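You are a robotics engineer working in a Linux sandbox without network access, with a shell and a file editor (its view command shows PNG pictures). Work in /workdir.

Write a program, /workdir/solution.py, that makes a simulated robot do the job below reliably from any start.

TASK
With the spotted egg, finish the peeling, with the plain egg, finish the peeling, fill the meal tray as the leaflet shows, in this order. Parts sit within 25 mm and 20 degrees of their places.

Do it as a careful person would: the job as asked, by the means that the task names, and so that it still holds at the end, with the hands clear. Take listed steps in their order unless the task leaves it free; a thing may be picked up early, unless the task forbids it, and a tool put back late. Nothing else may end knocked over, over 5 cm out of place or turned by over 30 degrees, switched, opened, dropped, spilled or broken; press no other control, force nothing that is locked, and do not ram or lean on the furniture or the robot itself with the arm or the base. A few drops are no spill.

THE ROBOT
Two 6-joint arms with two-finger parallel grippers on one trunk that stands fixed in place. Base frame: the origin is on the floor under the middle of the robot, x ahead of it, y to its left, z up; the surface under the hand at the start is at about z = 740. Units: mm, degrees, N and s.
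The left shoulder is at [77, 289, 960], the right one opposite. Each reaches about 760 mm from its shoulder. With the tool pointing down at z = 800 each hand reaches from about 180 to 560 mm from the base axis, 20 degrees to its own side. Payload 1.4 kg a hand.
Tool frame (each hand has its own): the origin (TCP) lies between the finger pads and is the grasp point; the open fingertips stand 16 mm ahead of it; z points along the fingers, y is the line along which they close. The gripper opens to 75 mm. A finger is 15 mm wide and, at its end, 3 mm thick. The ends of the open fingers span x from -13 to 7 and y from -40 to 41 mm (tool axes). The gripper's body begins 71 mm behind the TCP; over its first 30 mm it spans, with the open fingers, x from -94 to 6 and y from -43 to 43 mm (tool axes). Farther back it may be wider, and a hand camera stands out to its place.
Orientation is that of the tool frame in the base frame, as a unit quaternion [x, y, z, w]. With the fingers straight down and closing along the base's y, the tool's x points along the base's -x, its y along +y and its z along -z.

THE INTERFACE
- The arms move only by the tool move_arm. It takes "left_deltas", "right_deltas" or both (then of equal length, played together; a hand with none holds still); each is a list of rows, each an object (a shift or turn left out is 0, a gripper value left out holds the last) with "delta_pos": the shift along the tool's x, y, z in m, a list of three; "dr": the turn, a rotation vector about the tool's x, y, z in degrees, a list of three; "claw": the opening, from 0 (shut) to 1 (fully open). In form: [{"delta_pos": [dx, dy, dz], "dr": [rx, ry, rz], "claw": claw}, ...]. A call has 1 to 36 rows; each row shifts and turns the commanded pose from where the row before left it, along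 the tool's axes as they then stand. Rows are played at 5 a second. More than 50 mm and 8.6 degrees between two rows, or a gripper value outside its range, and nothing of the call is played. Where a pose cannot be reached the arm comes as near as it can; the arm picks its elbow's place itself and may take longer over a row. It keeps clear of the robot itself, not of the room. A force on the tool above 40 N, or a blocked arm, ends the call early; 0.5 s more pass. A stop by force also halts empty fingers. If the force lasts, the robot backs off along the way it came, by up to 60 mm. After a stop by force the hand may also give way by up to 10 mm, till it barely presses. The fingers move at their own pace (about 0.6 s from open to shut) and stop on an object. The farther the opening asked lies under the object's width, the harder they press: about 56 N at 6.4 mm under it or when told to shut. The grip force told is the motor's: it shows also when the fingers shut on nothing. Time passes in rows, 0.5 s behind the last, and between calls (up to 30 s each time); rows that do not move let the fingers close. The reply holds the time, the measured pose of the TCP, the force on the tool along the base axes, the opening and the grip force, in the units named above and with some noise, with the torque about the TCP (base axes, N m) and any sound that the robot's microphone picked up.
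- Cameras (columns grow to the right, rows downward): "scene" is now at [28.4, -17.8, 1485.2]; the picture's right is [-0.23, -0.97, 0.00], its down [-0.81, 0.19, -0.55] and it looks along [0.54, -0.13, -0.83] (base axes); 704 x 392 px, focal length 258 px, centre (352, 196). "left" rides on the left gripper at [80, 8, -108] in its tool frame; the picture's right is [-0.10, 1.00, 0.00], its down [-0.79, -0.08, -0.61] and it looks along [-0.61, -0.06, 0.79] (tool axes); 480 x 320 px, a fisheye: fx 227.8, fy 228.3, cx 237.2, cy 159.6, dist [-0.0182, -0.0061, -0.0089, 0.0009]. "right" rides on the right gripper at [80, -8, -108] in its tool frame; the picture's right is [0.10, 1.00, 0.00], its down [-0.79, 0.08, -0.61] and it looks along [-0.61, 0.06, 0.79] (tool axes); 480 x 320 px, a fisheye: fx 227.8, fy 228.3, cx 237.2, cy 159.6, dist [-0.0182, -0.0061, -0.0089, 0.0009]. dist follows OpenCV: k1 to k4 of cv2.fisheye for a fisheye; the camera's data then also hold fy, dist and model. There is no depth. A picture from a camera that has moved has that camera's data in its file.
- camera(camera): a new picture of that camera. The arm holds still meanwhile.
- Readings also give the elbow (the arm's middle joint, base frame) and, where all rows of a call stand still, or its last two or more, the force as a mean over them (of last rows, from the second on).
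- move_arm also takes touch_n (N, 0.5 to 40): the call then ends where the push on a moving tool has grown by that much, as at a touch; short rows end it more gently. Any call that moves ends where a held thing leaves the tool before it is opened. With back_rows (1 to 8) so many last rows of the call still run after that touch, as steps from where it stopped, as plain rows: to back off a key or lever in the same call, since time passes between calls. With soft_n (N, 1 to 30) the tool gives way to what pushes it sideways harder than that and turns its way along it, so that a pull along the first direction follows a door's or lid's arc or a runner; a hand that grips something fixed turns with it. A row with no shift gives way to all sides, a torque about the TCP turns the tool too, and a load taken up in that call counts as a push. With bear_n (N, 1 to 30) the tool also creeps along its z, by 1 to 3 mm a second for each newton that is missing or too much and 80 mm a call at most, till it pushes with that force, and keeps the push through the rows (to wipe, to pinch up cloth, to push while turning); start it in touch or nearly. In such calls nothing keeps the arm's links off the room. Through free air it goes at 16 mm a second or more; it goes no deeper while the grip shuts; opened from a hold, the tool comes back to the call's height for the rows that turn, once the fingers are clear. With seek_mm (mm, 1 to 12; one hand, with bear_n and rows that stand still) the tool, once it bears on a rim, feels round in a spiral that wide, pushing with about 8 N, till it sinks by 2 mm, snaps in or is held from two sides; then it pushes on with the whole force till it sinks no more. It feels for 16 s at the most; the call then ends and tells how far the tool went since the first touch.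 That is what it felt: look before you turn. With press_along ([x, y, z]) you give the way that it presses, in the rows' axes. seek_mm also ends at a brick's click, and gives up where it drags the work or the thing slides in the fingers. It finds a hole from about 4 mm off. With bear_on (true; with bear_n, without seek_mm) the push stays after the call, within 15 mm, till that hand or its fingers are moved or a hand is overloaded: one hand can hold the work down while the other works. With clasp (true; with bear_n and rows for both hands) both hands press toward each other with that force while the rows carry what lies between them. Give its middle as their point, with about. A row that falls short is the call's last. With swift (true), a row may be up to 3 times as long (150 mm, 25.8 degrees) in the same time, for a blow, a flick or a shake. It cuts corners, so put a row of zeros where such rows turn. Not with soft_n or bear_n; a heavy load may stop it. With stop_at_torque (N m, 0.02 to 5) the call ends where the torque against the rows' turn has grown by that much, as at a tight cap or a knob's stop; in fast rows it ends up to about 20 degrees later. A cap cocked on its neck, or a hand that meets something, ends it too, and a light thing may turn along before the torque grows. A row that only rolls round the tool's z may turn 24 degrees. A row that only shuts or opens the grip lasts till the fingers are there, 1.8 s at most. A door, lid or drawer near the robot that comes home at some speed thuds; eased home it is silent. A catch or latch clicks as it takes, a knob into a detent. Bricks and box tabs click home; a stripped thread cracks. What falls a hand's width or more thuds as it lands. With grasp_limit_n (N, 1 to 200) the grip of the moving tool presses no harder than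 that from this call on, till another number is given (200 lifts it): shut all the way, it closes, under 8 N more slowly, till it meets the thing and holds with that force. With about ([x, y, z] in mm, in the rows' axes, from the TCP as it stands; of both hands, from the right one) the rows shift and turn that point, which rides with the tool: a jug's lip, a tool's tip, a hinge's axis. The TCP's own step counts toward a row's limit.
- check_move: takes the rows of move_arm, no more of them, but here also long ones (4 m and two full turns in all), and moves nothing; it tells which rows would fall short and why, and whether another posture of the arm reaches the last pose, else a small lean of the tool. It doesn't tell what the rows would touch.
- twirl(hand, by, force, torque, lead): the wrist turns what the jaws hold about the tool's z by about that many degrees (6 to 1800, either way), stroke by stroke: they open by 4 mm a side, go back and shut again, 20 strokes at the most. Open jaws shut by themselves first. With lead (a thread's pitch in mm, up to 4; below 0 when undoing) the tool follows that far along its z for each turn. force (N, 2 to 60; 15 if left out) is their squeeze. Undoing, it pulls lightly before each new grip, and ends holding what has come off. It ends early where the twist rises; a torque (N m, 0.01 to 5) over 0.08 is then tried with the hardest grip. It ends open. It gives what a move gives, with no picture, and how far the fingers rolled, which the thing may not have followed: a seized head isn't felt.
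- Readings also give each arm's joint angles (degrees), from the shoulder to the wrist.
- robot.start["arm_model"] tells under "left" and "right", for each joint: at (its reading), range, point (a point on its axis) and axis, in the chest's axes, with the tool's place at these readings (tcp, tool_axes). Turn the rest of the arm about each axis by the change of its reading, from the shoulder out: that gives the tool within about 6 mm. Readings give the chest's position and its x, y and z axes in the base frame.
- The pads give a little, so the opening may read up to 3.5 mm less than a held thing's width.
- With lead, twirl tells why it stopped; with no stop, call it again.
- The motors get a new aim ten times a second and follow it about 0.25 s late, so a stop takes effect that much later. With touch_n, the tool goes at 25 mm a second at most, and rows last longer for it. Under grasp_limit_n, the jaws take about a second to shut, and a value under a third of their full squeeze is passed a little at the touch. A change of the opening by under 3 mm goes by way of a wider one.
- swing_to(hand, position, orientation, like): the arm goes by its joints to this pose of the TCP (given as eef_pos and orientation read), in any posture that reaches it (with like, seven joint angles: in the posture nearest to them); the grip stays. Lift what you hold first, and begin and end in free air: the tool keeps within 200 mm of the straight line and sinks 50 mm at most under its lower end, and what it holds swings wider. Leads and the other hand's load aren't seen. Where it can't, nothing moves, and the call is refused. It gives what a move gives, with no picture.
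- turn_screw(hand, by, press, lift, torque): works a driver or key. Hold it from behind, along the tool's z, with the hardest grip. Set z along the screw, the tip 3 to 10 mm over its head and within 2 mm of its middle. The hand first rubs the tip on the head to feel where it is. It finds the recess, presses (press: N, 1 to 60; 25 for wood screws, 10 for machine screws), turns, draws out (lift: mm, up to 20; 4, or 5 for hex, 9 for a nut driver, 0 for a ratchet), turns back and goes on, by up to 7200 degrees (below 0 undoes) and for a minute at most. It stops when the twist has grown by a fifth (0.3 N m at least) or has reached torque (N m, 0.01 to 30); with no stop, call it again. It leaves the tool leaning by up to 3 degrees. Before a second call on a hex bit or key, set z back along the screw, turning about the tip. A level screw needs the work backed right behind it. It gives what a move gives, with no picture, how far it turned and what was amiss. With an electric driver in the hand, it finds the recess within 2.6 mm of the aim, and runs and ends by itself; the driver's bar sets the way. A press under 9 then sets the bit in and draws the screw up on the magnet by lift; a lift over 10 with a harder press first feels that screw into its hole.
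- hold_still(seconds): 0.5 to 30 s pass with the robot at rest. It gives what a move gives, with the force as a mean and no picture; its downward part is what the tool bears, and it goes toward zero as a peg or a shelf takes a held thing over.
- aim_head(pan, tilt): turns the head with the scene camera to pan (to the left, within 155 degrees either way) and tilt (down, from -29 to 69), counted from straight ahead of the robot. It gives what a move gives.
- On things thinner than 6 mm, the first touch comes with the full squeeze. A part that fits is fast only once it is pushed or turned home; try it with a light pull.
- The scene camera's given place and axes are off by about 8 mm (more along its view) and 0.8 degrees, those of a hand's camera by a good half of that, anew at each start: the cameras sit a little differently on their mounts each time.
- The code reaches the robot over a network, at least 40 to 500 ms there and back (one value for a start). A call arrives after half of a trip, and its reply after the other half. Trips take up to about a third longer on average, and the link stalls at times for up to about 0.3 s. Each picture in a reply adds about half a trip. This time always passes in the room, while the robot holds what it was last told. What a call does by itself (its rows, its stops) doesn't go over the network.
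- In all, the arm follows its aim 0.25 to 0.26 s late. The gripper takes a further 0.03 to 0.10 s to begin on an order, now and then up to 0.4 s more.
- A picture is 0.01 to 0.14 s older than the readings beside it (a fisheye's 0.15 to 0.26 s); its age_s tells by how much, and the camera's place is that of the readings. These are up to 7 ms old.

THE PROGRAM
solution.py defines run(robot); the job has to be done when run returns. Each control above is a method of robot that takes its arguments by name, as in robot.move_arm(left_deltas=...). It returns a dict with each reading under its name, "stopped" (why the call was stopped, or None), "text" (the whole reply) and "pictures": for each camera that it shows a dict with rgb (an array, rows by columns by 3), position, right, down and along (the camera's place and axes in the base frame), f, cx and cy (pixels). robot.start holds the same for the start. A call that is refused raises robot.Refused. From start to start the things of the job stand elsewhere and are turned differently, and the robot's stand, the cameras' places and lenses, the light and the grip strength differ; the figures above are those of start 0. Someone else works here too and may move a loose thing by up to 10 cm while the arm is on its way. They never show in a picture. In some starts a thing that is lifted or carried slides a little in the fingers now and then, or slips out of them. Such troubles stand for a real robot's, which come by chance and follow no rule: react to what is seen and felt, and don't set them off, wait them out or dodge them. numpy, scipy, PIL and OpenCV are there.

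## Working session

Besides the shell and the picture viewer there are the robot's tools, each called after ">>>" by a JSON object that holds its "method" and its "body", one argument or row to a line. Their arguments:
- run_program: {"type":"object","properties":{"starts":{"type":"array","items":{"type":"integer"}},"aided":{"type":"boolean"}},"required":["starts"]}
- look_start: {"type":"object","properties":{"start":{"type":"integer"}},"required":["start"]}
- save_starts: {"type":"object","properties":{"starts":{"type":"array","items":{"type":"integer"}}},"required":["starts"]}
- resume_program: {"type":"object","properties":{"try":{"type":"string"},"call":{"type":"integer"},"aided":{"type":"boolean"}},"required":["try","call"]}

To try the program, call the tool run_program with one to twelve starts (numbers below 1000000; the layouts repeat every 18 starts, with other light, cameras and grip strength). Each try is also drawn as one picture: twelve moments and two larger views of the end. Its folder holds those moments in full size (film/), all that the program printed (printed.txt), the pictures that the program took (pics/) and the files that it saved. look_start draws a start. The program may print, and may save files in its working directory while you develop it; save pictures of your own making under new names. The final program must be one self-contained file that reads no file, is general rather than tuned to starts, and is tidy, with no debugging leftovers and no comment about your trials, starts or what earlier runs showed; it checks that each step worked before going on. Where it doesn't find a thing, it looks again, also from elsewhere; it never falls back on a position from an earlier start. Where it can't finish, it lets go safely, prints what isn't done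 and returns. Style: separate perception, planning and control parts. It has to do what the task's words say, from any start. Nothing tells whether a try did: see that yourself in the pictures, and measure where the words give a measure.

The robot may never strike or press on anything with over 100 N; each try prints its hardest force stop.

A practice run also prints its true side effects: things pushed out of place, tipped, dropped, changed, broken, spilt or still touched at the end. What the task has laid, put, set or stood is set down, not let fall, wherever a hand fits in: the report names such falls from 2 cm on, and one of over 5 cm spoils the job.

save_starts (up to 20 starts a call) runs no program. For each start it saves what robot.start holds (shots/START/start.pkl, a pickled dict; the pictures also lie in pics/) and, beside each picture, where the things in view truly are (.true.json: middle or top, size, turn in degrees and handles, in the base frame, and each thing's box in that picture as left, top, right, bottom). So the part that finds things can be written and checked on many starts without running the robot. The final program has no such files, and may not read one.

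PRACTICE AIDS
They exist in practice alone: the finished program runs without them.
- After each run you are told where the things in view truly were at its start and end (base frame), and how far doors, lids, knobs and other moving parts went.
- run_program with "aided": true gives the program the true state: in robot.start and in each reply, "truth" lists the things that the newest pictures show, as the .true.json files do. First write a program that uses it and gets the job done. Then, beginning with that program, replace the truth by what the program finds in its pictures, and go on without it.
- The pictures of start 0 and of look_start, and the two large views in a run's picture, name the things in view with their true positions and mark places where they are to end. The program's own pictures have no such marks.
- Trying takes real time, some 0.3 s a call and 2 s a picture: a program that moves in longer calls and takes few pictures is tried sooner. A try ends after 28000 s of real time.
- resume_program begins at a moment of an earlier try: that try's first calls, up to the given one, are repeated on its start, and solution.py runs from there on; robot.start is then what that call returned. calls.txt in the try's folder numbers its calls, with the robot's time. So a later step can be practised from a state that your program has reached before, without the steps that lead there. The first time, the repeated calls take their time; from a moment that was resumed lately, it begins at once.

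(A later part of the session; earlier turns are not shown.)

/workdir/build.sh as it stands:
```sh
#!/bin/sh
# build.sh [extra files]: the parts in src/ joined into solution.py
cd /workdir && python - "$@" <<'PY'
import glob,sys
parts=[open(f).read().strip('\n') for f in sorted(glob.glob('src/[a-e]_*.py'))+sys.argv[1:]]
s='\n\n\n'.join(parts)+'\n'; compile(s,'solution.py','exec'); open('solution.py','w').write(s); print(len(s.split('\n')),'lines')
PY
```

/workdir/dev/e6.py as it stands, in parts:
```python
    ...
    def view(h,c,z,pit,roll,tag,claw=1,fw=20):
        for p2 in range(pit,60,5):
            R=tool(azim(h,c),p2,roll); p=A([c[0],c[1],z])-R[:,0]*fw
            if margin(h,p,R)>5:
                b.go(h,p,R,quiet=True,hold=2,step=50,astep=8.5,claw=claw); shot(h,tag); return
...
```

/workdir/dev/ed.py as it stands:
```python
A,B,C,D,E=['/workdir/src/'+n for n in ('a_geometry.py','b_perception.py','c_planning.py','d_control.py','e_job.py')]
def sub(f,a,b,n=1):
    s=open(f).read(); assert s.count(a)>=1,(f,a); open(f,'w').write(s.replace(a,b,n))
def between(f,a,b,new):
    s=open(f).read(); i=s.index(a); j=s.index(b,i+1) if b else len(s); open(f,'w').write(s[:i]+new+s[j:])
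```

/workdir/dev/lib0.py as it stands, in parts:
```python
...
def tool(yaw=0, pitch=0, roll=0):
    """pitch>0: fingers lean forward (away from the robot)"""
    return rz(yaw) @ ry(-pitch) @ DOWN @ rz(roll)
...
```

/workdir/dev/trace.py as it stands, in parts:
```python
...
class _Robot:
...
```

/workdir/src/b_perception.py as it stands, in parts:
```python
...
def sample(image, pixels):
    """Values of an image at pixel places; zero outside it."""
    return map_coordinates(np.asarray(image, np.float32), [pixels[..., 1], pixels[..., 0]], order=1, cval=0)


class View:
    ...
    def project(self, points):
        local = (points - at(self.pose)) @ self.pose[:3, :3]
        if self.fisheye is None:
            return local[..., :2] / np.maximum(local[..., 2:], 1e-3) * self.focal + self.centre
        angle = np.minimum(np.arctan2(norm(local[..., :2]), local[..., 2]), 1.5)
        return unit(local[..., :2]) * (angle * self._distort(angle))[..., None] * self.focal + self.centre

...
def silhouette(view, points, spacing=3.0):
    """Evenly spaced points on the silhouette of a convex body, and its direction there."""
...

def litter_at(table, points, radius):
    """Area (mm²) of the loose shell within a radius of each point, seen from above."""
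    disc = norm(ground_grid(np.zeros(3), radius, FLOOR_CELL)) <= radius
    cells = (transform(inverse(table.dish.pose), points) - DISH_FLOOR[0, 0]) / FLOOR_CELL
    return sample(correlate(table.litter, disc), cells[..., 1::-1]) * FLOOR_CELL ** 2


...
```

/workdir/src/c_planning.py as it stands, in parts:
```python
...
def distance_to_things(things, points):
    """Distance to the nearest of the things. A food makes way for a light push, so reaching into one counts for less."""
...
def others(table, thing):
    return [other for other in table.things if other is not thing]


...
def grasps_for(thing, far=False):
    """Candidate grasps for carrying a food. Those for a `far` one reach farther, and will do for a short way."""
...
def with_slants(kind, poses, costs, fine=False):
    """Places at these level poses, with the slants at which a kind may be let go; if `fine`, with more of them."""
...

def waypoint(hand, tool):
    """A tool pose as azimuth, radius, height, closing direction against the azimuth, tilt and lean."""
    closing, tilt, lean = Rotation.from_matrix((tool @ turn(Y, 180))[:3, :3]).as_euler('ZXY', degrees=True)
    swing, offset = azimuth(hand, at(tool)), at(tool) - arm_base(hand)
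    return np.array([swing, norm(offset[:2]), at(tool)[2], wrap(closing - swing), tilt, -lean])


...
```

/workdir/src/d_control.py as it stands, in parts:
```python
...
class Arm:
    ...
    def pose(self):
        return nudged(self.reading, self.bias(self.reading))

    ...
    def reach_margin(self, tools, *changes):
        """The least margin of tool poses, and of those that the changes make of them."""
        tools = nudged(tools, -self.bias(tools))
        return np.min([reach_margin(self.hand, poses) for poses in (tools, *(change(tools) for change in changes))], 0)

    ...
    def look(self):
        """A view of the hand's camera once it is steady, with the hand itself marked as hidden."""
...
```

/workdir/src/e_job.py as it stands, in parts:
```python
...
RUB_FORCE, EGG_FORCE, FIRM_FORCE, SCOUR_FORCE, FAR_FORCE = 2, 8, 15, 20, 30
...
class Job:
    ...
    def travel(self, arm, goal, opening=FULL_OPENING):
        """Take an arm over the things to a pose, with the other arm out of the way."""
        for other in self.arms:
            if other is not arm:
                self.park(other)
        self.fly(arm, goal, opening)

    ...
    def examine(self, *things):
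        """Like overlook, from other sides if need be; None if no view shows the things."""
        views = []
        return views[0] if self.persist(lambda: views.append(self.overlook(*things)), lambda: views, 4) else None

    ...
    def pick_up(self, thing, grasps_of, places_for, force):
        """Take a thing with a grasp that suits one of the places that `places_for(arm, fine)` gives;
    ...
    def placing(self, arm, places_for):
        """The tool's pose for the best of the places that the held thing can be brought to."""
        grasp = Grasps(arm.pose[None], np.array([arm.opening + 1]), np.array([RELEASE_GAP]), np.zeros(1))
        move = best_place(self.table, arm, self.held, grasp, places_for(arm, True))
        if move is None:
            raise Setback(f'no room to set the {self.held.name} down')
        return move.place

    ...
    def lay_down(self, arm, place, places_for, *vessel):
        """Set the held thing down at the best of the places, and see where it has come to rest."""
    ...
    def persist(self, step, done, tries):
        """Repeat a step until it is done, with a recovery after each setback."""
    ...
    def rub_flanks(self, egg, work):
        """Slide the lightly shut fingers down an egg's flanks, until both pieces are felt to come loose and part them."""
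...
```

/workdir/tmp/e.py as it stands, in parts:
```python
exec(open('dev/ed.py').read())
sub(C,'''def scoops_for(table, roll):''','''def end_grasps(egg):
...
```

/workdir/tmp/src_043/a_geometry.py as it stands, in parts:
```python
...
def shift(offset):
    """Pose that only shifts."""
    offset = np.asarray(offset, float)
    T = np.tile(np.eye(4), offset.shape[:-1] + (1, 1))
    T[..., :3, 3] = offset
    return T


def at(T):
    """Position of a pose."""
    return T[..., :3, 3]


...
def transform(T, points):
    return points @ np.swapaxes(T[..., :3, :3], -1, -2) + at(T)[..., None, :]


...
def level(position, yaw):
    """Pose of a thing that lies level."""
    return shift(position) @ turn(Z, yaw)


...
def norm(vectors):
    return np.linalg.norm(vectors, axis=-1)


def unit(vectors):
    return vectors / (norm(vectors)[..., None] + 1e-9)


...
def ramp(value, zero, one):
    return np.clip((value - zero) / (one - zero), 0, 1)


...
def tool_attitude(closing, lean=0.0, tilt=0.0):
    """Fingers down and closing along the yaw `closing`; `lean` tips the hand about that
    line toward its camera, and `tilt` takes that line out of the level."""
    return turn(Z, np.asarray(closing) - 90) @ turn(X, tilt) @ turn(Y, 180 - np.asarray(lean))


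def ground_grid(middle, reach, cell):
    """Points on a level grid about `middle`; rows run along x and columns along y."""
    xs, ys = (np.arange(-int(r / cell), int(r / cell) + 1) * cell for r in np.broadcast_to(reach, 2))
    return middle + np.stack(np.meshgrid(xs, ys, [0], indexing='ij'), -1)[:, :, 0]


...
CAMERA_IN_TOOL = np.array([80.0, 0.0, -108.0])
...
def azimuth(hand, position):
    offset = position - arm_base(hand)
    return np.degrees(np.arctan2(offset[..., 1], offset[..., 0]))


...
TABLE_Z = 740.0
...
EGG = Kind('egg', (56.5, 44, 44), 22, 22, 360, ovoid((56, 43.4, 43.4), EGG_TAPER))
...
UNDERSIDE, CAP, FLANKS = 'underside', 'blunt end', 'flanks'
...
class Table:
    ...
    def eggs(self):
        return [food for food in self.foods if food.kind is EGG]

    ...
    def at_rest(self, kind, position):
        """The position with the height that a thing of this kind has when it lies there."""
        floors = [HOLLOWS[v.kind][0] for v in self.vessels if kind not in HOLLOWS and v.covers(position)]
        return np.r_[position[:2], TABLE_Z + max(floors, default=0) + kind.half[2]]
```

View /workdir/tmp/a.png

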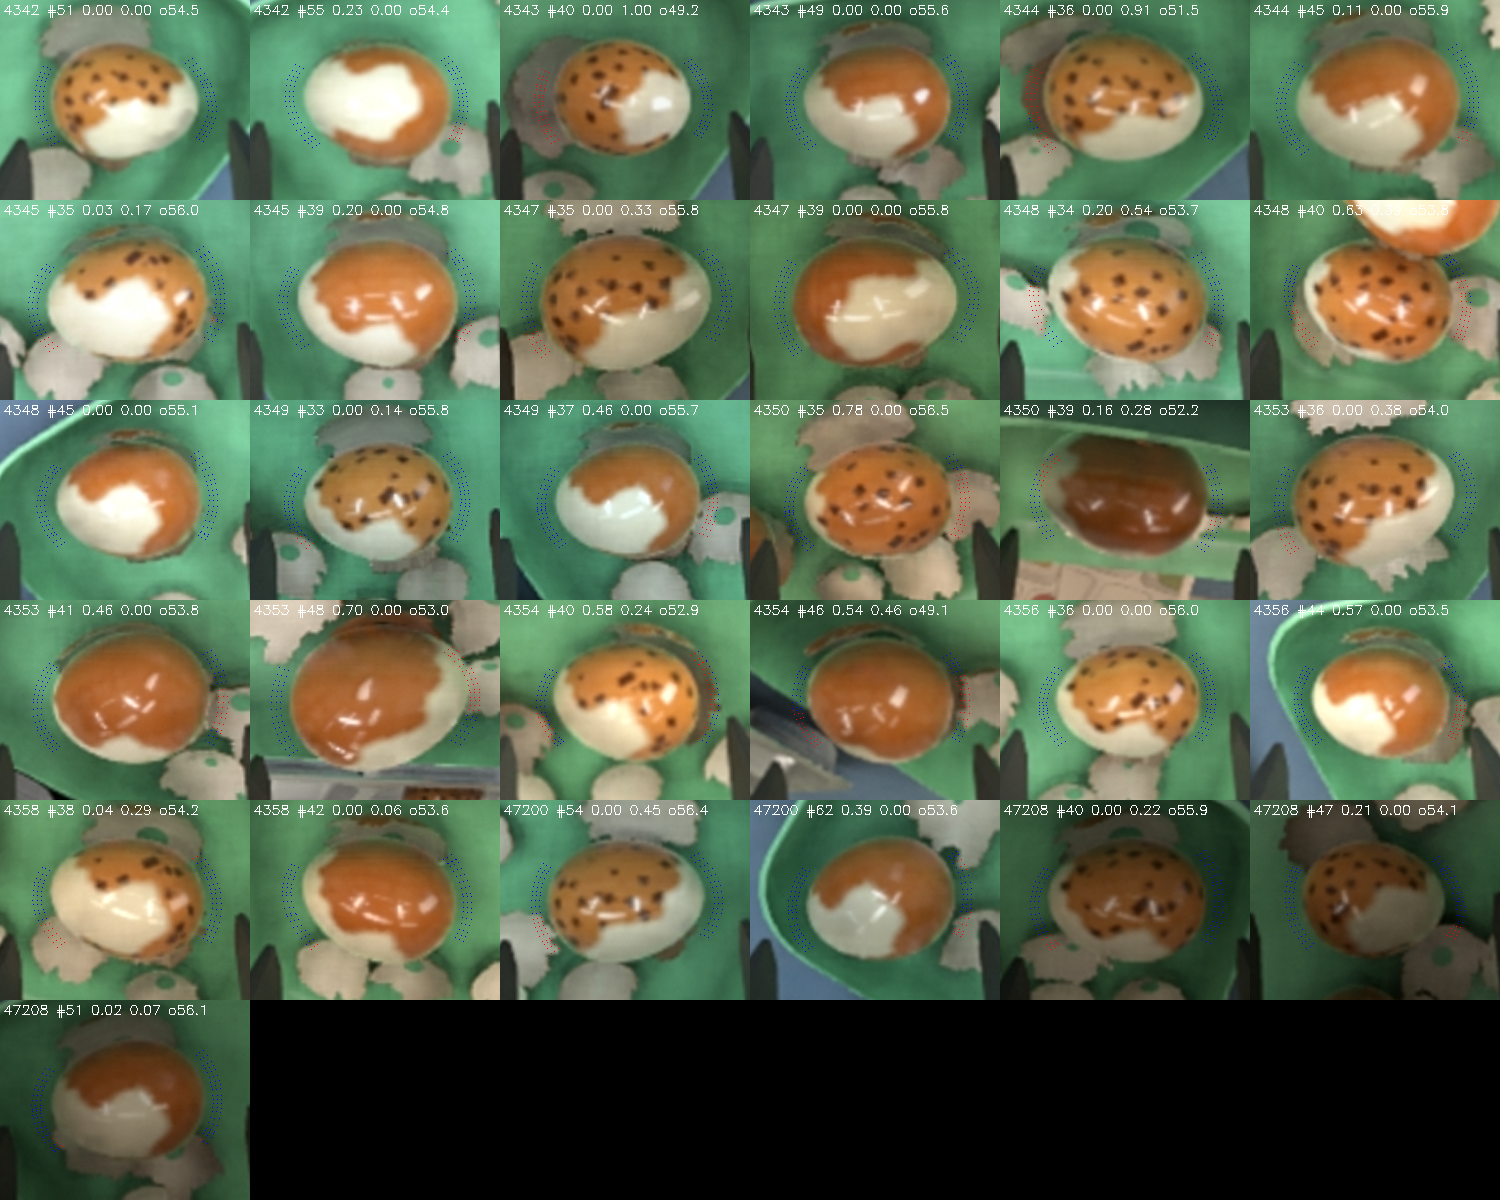

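```bash
cd /workdir; cat > tmp/ed1.py <<'EOF'
exec(open('dev/ed.py').read())
sub(B, '''def litter_at(table, points, radius):
''', '''def clinging_shell(view, egg):
    """Area (mm²) of what sticks out round a held egg that is seen against the bare table."""
    points = silhouette(view, transform(egg.pose, egg.scale * EGG.outline), 1.0)[0]
    pixels = view.project(points + np.arange(3, 11)[:, None, None] * unit(points - at(egg.pose)))
    return np.sum((sample(view.seen, pixels) > 0.99) & (sample(view.blue - view.red, pixels) < 0.15))


def litter_at(table, points, radius):
''')
sub(C, '''def waypoint(hand, tool):
''', '''def showing_pose(table, arm, load):
    """A tool pose not far off at which the hand's camera sees what it holds against the bare table."""
    spots = ground_grid(np.array([440.0, 0, TABLE_Z]), (120, 420), 20).reshape(-1, 3)
    tools = shift(spots) @ tool_attitude(azimuth(arm.hand, spots) + 90, -12) @ shift(95 * unit(CAMERA_IN_TOOL))
    costs = (20 * ramp(distance_to_things(others(table, load), spots + 10 * Z), 99, 40) ** 2
             + 20 * ramp(arm.reach_margin(tools), 25, 0) ** 2 + norm(at(tools) - at(arm.pose)) / 200)
    return tools[costs.argmin()]


def waypoint(hand, tool):
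''')
EOF
python tmp/ed1.py
cat > dev/cling.py <<'EOF'

def run(robot):
    job = Job(_Robot(robot)); table = job.table
    job.persist(job.find_all, lambda: table.things == table.everything, 1)
    job.examine(table.dish, *table.eggs)
    rng = np.random.default_rng(int(abs(robot.start['left_eef_pos'][0] * 10 + robot.start['right_eef_pos'][1] * 70)))
    for egg in table.eggs:
        work = {FLANKS: 1.0}
        job.persist(lambda: job.rub_flanks(egg, work), lambda: work[FLANKS] <= 0, 6); egg.peeled = True
        lo, hi = [(0.0, 0.3), (0.45, 0.75), (0.7, 0.92)][rng.integers(3)]
        def grasps(egg):
            g = grasps_for(egg); c = abs(unit(g.tool[:, :3, 1] * [1, 1, 0]) @ egg.pose[:3, 0]); g = g[(c >= lo) & (c <= hi)]
            g.tool = g.tool @ shift(3 * Z); g.cost = g.cost * 0.1; return g
        done = []
        def step():
            table.litter[:] = 0
            p = table.at_rest(EGG, np.array([330., 330 if egg is table.eggs[0] else 200, 0]))
            places = with_slants(EGG, level(np.tile(p, (18, 1)), np.arange(0, 360, 20.)), np.zeros(18))
            move = job.pick_up(egg, grasps, lambda arm, fine: places, EGG_FORCE); arm = move.arm; o = arm.opening
            job.travel(arm, showing_pose(table, arm, egg)); view = job.look(arm); n = len(_LOOKS) - 1
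            a = clinging_shell(view, egg)
            job.lay_down(arm, job.placing(arm, lambda arm, fine: places), lambda arm, fine: places)
            print('CLING', n, len(_LOOKS) - 1, a, lo, o); done.append(1)
        job.persist(step, lambda: bool(done), 2)
    _pickle.dump(_LOOKS, open('looks.pkl', 'wb'))
EOF
sed -i 's/^_wrap(None, .litter_at.*$/&/' dev/trace.py; ./build.sh dev/trace.py dev/cling.py
```

```text
2732 lines
```

>>> {"method": "run_program", "body": {
  "starts": [218,219,220,221,222,224],
  "aided": true
}}

```text
start 218: the program ran to its end; ended at 195 s after 111 calls; force stops 0; side effects: none; picture: runs/051_start218/film.png
truly, at the start (base frame, mm): spotted egg middle [540.0, 320.0, 765.0], turned -16.0 degrees; plain egg middle [535.0, 238.0, 765.0], turned 9.0 degrees; steel meal tray middle [553.0, -19.0, 753.0], turned 176.0 degrees; rice cake roll middle [648.0, -252.0, 762.0], turned 73.0 degrees; rice cake roll middle [499.0, -442.0, 758.0], turned 176.0 degrees; fried tempeh middle [357.0, -196.0, 749.0], turned 144.0 degrees; chilli sauce tub middle [749.0, -306.0, 754.0], turned 28.0 degrees; tangerine middle [457.0, -255.0, 767.0], turned -90.0 degrees; green peeling dish middle [540.0, 280.0, 755.0], turned -90.0 degrees; serving platter middle [565.0, -275.0, 747.0], turned -90.0 degrees
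truly, at the end (base frame, mm): spotted egg middle [333.0, 330.0, 762.0], turned -36.0 degrees; plain egg middle [328.0, 195.0, 762.0], turned 98.0 degrees; steel meal tray middle [553.0, -19.0, 753.0], turned 176.0 degrees; rice cake roll middle [648.0, -252.0, 762.0], turned 73.0 degrees; rice cake roll middle [499.0, -442.0, 758.0], turned 176.0 degrees; fried tempeh middle [357.0, -196.0, 749.0], turned 144.0 degrees; chilli sauce tub middle [749.0, -306.0, 754.0], turned 28.0 degrees; tangerine middle [457.0, -255.0, 767.0], turned -90.0 degrees; green peeling dish middle [540.0, 277.0, 755.0], turned -90.0 degrees; serving platter middle [565.0, -275.0, 747.0], turned -90.0 degrees
CLING 6 8 13 0.7 51.0
CLING 14 16 0 0.7 53.0

start 219: the program ran to its end; ended at 206 s after 121 calls; force stops 0; side effects: none; picture: runs/051_start219/film.png
truly, at the start (base frame, mm): spotted egg middle [540.0, 320.0, 765.0], turned -16.0 degrees; plain egg middle [535.0, 238.0, 765.0], turned 9.0 degrees; steel meal tray middle [446.0, -9.0, 753.0], turned -171.0 degrees; rice cake roll middle [674.0, -292.0, 762.0], turned -92.0 degrees; rice cake roll middle [574.0, -303.0, 762.0], turned -102.0 degrees; fried tempeh middle [366.0, -244.0, 749.0], turned 131.0 degrees; chilli sauce tub middle [499.0, -360.0, 758.0], turned -86.0 degrees; tangerine middle [461.0, -266.0, 767.0], turned -92.0 degrees; serving platter middle [569.0, -289.0, 747.0], turned -92.0 degrees; green peeling dish middle [540.0, 280.0, 755.0], turned -90.0 degrees
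truly, at the end (base frame, mm): spotted egg middle [335.0, 332.0, 762.0], turned 79.0 degrees; plain egg middle [323.0, 198.0, 762.0], turned -76.0 degrees; steel meal tray middle [446.0, -9.0, 753.0], turned -171.0 degrees; rice cake roll middle [674.0, -292.0, 762.0], turned -92.0 degrees; rice cake roll middle [574.0, -303.0, 762.0], turned -102.0 degrees; fried tempeh middle [366.0, -244.0, 749.0], turned 131.0 degrees; chilli sauce tub middle [499.0, -360.0, 758.0], turned -86.0 degrees; tangerine middle [461.0, -266.0, 767.0], turned -92.0 degrees; green peeling dish middle [540.0, 291.0, 755.0], turned -90.0 degrees; serving platter middle [569.0, -289.0, 747.0], turned -92.0 degrees
CLING 6 8 0 0.7 53.2
CLING 14 16 0 0.7 49.8

start 220: the program ran to its end; ended at 347 s after 191 calls; force stops 0; side effects: none; picture: runs/051_start220/film.png
truly, at the start (base frame, mm): spotted egg middle [540.0, 320.0, 765.0], turned -16.0 degrees; plain egg middle [535.0, 238.0, 765.0], turned 9.0 degrees; steel meal tray middle [570.0, -22.0, 753.0], turned 7.0 degrees; rice cake roll middle [670.0, -275.0, 762.0], turned -90.0 degrees; rice cake roll middle [344.0, -167.0, 758.0], turned 56.0 degrees; fried tempeh middle [530.0, -235.0, 753.0], turned -85.0 degrees; chilli sauce tub middle [585.0, -407.0, 754.0], turned 100.0 degrees; tangerine middle [457.0, -255.0, 767.0], turned -90.0 degrees; green peeling dish middle [540.0, 280.0, 755.0], turned -90.0 degrees; serving platter middle [565.0, -275.0, 747.0], turned -90.0 degrees
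truly, at the end (base frame, mm): spotted egg middle [341.0, 337.0, 762.0], turned 12.0 degrees; plain egg middle [334.0, 199.0, 762.0], turned 22.0 degrees; steel meal tray middle [570.0, -22.0, 753.0], turned 7.0 degrees; rice cake roll middle [670.0, -275.0, 762.0], turned -90.0 degrees; rice cake roll middle [344.0, -167.0, 758.0], turned 56.0 degrees; fried tempeh middle [530.0, -235.0, 753.0], turned -85.0 degrees; chilli sauce tub middle [585.0, -407.0, 754.0], turned 100.0 degrees; tangerine middle [457.0, -255.0, 767.0], turned -90.0 degrees; green peeling dish middle [537.0, 279.0, 755.0], turned -90.0 degrees; serving platter middle [565.0, -275.0, 747.0], turned -90.0 degrees
Setback: no way to get at the spotted egg
Setback: no way to get at the spotted egg
CLING 22 24 144 0.0 43.3
CLING 31 33 0 0.45 48.7

start 221: the program ran to its end; ended at 155 s after 110 calls; force stops 0; side effects: none; picture: runs/051_start221/film.png
truly, at the start (base frame, mm): spotted egg middle [540.0, 320.0, 765.0], turned -16.0 degrees; plain egg middle [535.0, 238.0, 765.0], turned 9.0 degrees; steel meal tray middle [398.0, 7.0, 753.0], turned -82.0 degrees; rice cake roll middle [670.0, -275.0, 762.0], turned -90.0 degrees; rice cake roll middle [602.0, -275.0, 762.0], turned -90.0 degrees; fried tempeh middle [377.0, -289.0, 749.0], turned -62.0 degrees; chilli sauce tub middle [512.0, -445.0, 754.0], turned 12.0 degrees; tangerine middle [457.0, -255.0, 767.0], turned -90.0 degrees; green peeling dish middle [540.0, 280.0, 755.0], turned -90.0 degrees; serving platter middle [565.0, -275.0, 747.0], turned -90.0 degrees
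truly, at the end (base frame, mm): spotted egg middle [332.0, 329.0, 762.0], turned 74.0 degrees; plain egg middle [334.0, 203.0, 762.0], turned 35.0 degrees; steel meal tray middle [398.0, 7.0, 753.0], turned -82.0 degrees; rice cake roll middle [670.0, -275.0, 762.0], turned -90.0 degrees; rice cake roll middle [602.0, -275.0, 762.0], turned -90.0 degrees; fried tempeh middle [377.0, -289.0, 749.0], turned -62.0 degrees; chilli sauce tub middle [512.0, -445.0, 754.0], turned 12.0 degrees; tangerine middle [457.0, -255.0, 767.0], turned -90.0 degrees; green peeling dish middle [540.0, 281.0, 755.0], turned -90.0 degrees; serving platter middle [565.0, -275.0, 747.0], turned -90.0 degrees
CLING 6 8 0 0.7 52.2
CLING 14 16 0 0.7 51.9

start 222: the program ran to its end; ended at 206 s after 120 calls; force stops 0; side effects: none; picture: runs/051_start222/film.png
truly, at the start (base frame, mm): spotted egg middle [540.0, 370.0, 765.0], turned -16.0 degrees; plain egg middle [535.0, 288.0, 765.0], turned 9.0 degrees; steel meal tray middle [546.0, 57.0, 753.0], turned 16.0 degrees; rice cake roll middle [697.0, -243.0, 762.0], turned 86.0 degrees; rice cake roll middle [323.0, -267.0, 758.0], turned 111.0 degrees; fried tempeh middle [541.0, -186.0, 753.0], turned -86.0 degrees; chilli sauce tub middle [585.0, -304.0, 758.0], turned 37.0 degrees; tangerine middle [467.0, -205.0, 767.0], turned -91.0 degrees; green peeling dish middle [540.0, 330.0, 755.0], turned -90.0 degrees; serving platter middle [575.0, -227.0, 747.0], turned -91.0 degrees
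truly, at the end (base frame, mm): spotted egg middle [330.0, 327.0, 762.0], turned 1.0 degrees; plain egg middle [338.0, 198.0, 762.0], turned -5.0 degrees; steel meal tray middle [546.0, 57.0, 753.0], turned 16.0 degrees; rice cake roll middle [697.0, -243.0, 762.0], turned 86.0 degrees; rice cake roll middle [323.0, -267.0, 758.0], turned 111.0 degrees; fried tempeh middle [541.0, -186.0, 753.0], turned -86.0 degrees; chilli sauce tub middle [585.0, -304.0, 758.0], turned 37.0 degrees; tangerine middle [467.0, -205.0, 767.0], turned -91.0 degrees; green peeling dish middle [540.0, 330.0, 755.0], turned -90.0 degrees
CLING 6 8 0 0.0 44.1
CLING 14 16 90 0.45 45.0

start 224: the program ran to its end; ended at 167 s after 124 calls; force stops 0; side effects: none; picture: runs/051_start224/film.png
truly, at the start (base frame, mm): spotted egg middle [540.0, 320.0, 765.0], turned -16.0 degrees; plain egg middle [535.0, 238.0, 765.0], turned 9.0 degrees; steel meal tray middle [547.0, 1.0, 753.0], turned -19.0 degrees; rice cake roll middle [602.0, -275.0, 762.0], turned -90.0 degrees; fried tempeh middle [278.0, -195.0, 749.0], turned 143.0 degrees; chilli sauce tub middle [485.0, -324.0, 758.0], turned -93.0 degrees; tangerine middle [457.0, -255.0, 767.0], turned -90.0 degrees; green peeling dish middle [540.0, 280.0, 755.0], turned -90.0 degrees; serving platter middle [565.0, -275.0, 747.0], turned -90.0 degrees
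truly, at the end (base frame, mm): spotted egg middle [340.0, 327.0, 762.0], turned 43.0 degrees; plain egg middle [334.0, 195.0, 762.0], turned 4.0 degrees; steel meal tray middle [547.0, 1.0, 753.0], turned -19.0 degrees; rice cake roll middle [797.0, -292.0, 758.0], turned 115.0 degrees; rice cake roll middle [602.0, -275.0, 762.0], turned -90.0 degrees; fried tempeh middle [278.0, -195.0, 749.0], turned 143.0 degrees; chilli sauce tub middle [485.0, -324.0, 758.0], turned -93.0 degrees; tangerine middle [457.0, -255.0, 767.0], turned -90.0 degrees; green peeling dish middle [538.0, 283.0, 755.0], turned -90.0 degrees; serving platter middle [565.0, -275.0, 747.0], turned -90.0 degrees
CLING 6 8 0 0.0 44.0
CLING 15 17 0 0.0 43.8
```

```bash
cd /workdir; ls; ls runs | tail -20; cat dev/cling.py; cat dev/looks.py; grep -n "def clinging_shell" -A32 src/b_perception.py; grep -n "def showing_pose" -A28 src/c_planning.py
```

```text
build.sh
dev
pics
runs
shots
solution.py
src
start0
tmp
046_start206
046_start207
046_start208
046_start209
046_start210
046_start211
047_start200
047_start208
048_start200
048_start218
049_start201
049_start219
050_start201
050_start219
051_start218
051_start219
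051_start220
051_start221
051_start222
051_start224

def run(robot):
    job = Job(_Robot(robot)); table = job.table
    job.persist(job.find_all, lambda: table.things == table.everything, 1)
    job.examine(table.dish, *table.eggs)
    rng = np.random.default_rng(int(abs(robot.start['left_eef_pos'][0] * 10 + robot.start['right_eef_pos'][1] * 70)))
    for egg in table.eggs:
        work = {FLANKS: 1.0}
        job.persist(lambda: job.rub_flanks(egg, work), lambda: work[FLANKS] <= 0, 6); egg.peeled = True
        lo, hi = [(0.0, 0.3), (0.45, 0.75), (0.7, 0.92)][rng.integers(3)]
        def grasps(egg):
            g = grasps_for(egg); c = abs(unit(g.tool[:, :3, 1] * [1, 1, 0]) @ egg.pose[:3, 0]); g = g[(c >= lo) & (c <= hi)]
            g.tool = g.tool @ shift(3 * Z); g.cost = g.cost * 0.1; return g
        done = []
        def step():
            table.litter[:] = 0
            p = table.at_rest(EGG, np.array([330., 330 if egg is table.eggs[0] else 200, 0]))
            places = with_slants(EGG, level(np.tile(p, (18, 1)), np.arange(0, 360, 20.)), np.zeros(18))
            move = job.pick_up(egg, grasps, lambda arm, fine: places, EGG_FORCE); arm = move.arm; o = arm.opening
            job.travel(arm, showing_pose(table, arm, egg)); view = job.look(arm); n = len(_LOOKS) - 1
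            a = clinging_shell(view, egg)
            job.lay_down(arm, job.placing(arm, lambda arm, fine: places), lambda arm, fine: places)
            print('CLING', n, len(_LOOKS) - 1, a, lo, o); done.append(1)
        job.persist(step, lambda: bool(done), 2)
    _pickle.dump(_LOOKS, open('looks.pkl', 'wb'))
exec(open('/workdir/dev/off.py').read())
def load_looks(run): 
    import io
    return pickle.load(open(f'/workdir/runs/{run}/looks.pkl','rb'))
def view_of(L,after=True):
    bgr=cv2.imdecode(L['jpg'],1); pic=dict(L['picture'],rgb=bgr[...,::-1].copy())
    tool1=nudged(L['reading'],L['bias']); tool0=nudged(L['reading'],L['bias0'])
    tool=tool1 if after else tool0
    v=View(pic,camera_pose(pic),L['tint']); v.pose=tool@inverse(tool1)@L['cam']; hide_hand(v,tool,L['opening'])
    return v,tool,bgr
def table_from(L,key='before'):
    tb=Table(); tb.leaflet=L['leaflet']
    for t in [tb.dish,tb.tray,tb.platter]+tb.foods: t.pose=L[key].get(t.name)
    return tb
def named(tb,n): return next(t for t in [tb.dish,tb.tray,tb.platter]+tb.foods if t.name==n)
def overlay(L,crop=None,k=1,label='',tb=None,shown=None,v=None):
    v0,tool,bgr=view_of(L); v=v or v0; tb=tb or table_from(L,'after'); shown=L['shown'] if shown is None else shown
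    im=cv2.resize(bgr,None,fx=k,fy=k,interpolation=cv2.INTER_CUBIC)
    for t in tb.things:
        if gap_to(t,at(tool))<200:
            col=(0,255,255) if t.name in shown else (255,255,0) if t.name==L['held'] else (0,0,255)
            draw(im,v,t.kind,t.pose,col,k)
            if t.kind is EGG:
                P,N=on_egg(np.array([0,0,0,0.]),np.array([10,45,80,110.])); P=transform(t.pose,P); N=transform(attitude(t.pose),N)
                for q,n,p in zip(v.project(P),N,P):
                    if dot(n,at(v.pose)-p)>0: cv2.circle(im,tuple(np.round((q+.5)*k-.5).astype(int)),2,(255,0,0),-1)
    if crop is not None:
        c=v.project(at(named(tb,crop[0]).pose)); h=crop[1]
        im=cv2.copyMakeBorder(im,*[int(400*k)]*4,0); x,y=((c.clip(-100,600)+400)*k).astype(int); h=int(h*k); im=im[y-h:y+h,x-h:x+h].copy()
    cv2.putText(im,label,(3,14),0,.5,(255,255,255),1); return im
if __name__=='__main__' and len(sys.argv)>3 and sys.argv[0].endswith('looks.py'):
    Ls=load_looks(sys.argv[1]); cols=int(sys.argv[2]); k=float(sys.argv[3]); crop=None if sys.argv[4]=='-' else (sys.argv[4].split(':')[0],int(sys.argv[4].split(':')[1]))
    sheet([overlay(Ls[int(i)],crop,k,i) for i in sys.argv[5:]],cols)
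469:def clinging_shell(view, egg):
470-    """Area (mm²) of what sticks out round a held egg that is seen against the bare table."""
471-    points = silhouette(view, transform(egg.pose, egg.scale * EGG.outline), 1.0)[0]
472-    pixels = view.project(points + np.arange(3, 11)[:, None, None] * unit(points - at(egg.pose)))
473-    return np.sum((sample(view.seen, pixels) > 0.99) & (sample(view.blue - view.red, pixels) < 0.15))
474-
475-
476-def litter_at(table, points, radius):
477-    """Area (mm²) of the loose shell within a radius of each point, seen from above."""
478-    disc = norm(ground_grid(np.zeros(3), radius, FLOOR_CELL)) <= radius
479-    cells = (transform(inverse(table.dish.pose), points) - DISH_FLOOR[0, 0]) / FLOOR_CELL
480-    return sample(correlate(table.litter, disc), cells[..., 1::-1]) * FLOOR_CELL ** 2
481-
482-
483-# ---------------------------------------------------------------- the hand in its own camera
484-
485-# Corners of an open finger's silhouette near its tip (tool frame): apex, inner edge, outer edge.
486-FINGER_EDGES = np.array([[10.7, 36.25, 20.0], [-11.0, 37.0, 4.0], [5.0, 46.9, -11.1]])
487-
488-
489-def mount_error(view, tool):
490-    """The step (base axes) from the camera's given pose to its true one, judged by where the
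491-    open fingers appear; None if they can't be made out."""
492-    share = np.linspace(0.33, 1, 12)[:, None]
493-    lines = [(apex + share * (end - apex), np.tile(unit(end - apex), (12, 1)), apex + share * (other - apex))
494-             for apex, inner, outer in (transform(tool, FINGER_EDGES * [1, side, 1]) for side in (1, -1))
495-             for end, other in ((inner, outer), (outer, inner))]
496-    points, directions, inside = (np.vstack(column) for column in zip(*lines))
497-    normals = image_normals(view, points, directions, inside)[1]
498-    darkness = -np.log(view.brightness + 10)
499-    shifts = np.stack(combinations(*[np.arange(-15, 15.1, 1.5)] * 2, np.arange(-24, 24.1, 4)), -1)
500-    shifts = shifts @ view.pose[:3, :3].T
501-    pixels = view.project(points - shifts[:, None])
630:def showing_pose(table, arm, load):
631-    """A tool pose not far off at which the hand's camera sees what it holds against the bare table."""
632-    spots = ground_grid(np.array([440.0, 0, TABLE_Z]), (120, 420), 20).reshape(-1, 3)
633-    tools = shift(spots) @ tool_attitude(azimuth(arm.hand, spots) + 90, -12) @ shift(95 * unit(CAMERA_IN_TOOL))
634-    costs = (20 * ramp(distance_to_things(others(table, load), spots + 10 * Z), 99, 40) ** 2
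635-             + 20 * ramp(arm.reach_margin(tools), 25, 0) ** 2 + norm(at(tools) - at(arm.pose)) / 200)
636-    return tools[costs.argmin()]
637-
638-
639-def waypoint(hand, tool):
640-    """A tool pose as azimuth, radius, height, closing direction against the azimuth, tilt and lean."""
641-    closing, tilt, lean = Rotation.from_matrix((tool @ turn(Y, 180))[:3, :3]).as_euler('ZXY', degrees=True)
642-    swing, offset = azimuth(hand, at(tool)), at(tool) - arm_base(hand)
643-    return np.array([swing, norm(offset[:2]), at(tool)[2], wrap(closing - swing), tilt, -lean])
644-
645-
646-def pose_at(hand, waypoints):
647-    swing, radius, z, closing, tilt, lean = waypoints.T
648-    position = np.c_[radius * np.cos(np.radians(swing)), radius * np.sin(np.radians(swing)), z] + arm_base(hand) * [1, 1, 0]
649-    return shift(position) @ tool_attitude(swing + closing + 90, lean, tilt)
650-
651-
652-def lookouts(hand):
653-    """Tool poses from which a hand's camera sees wide stretches of the table."""
654-    return pose_at(hand, np.array([[swing * SIDE[hand], 370, 965, 0, 0, 8] for swing in (5, -35)], float))
655-
656-
657-def eased(length):
658-    """Shares of a leg for its rows, starting and ending softly; `length` is in full-speed rows."""
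```

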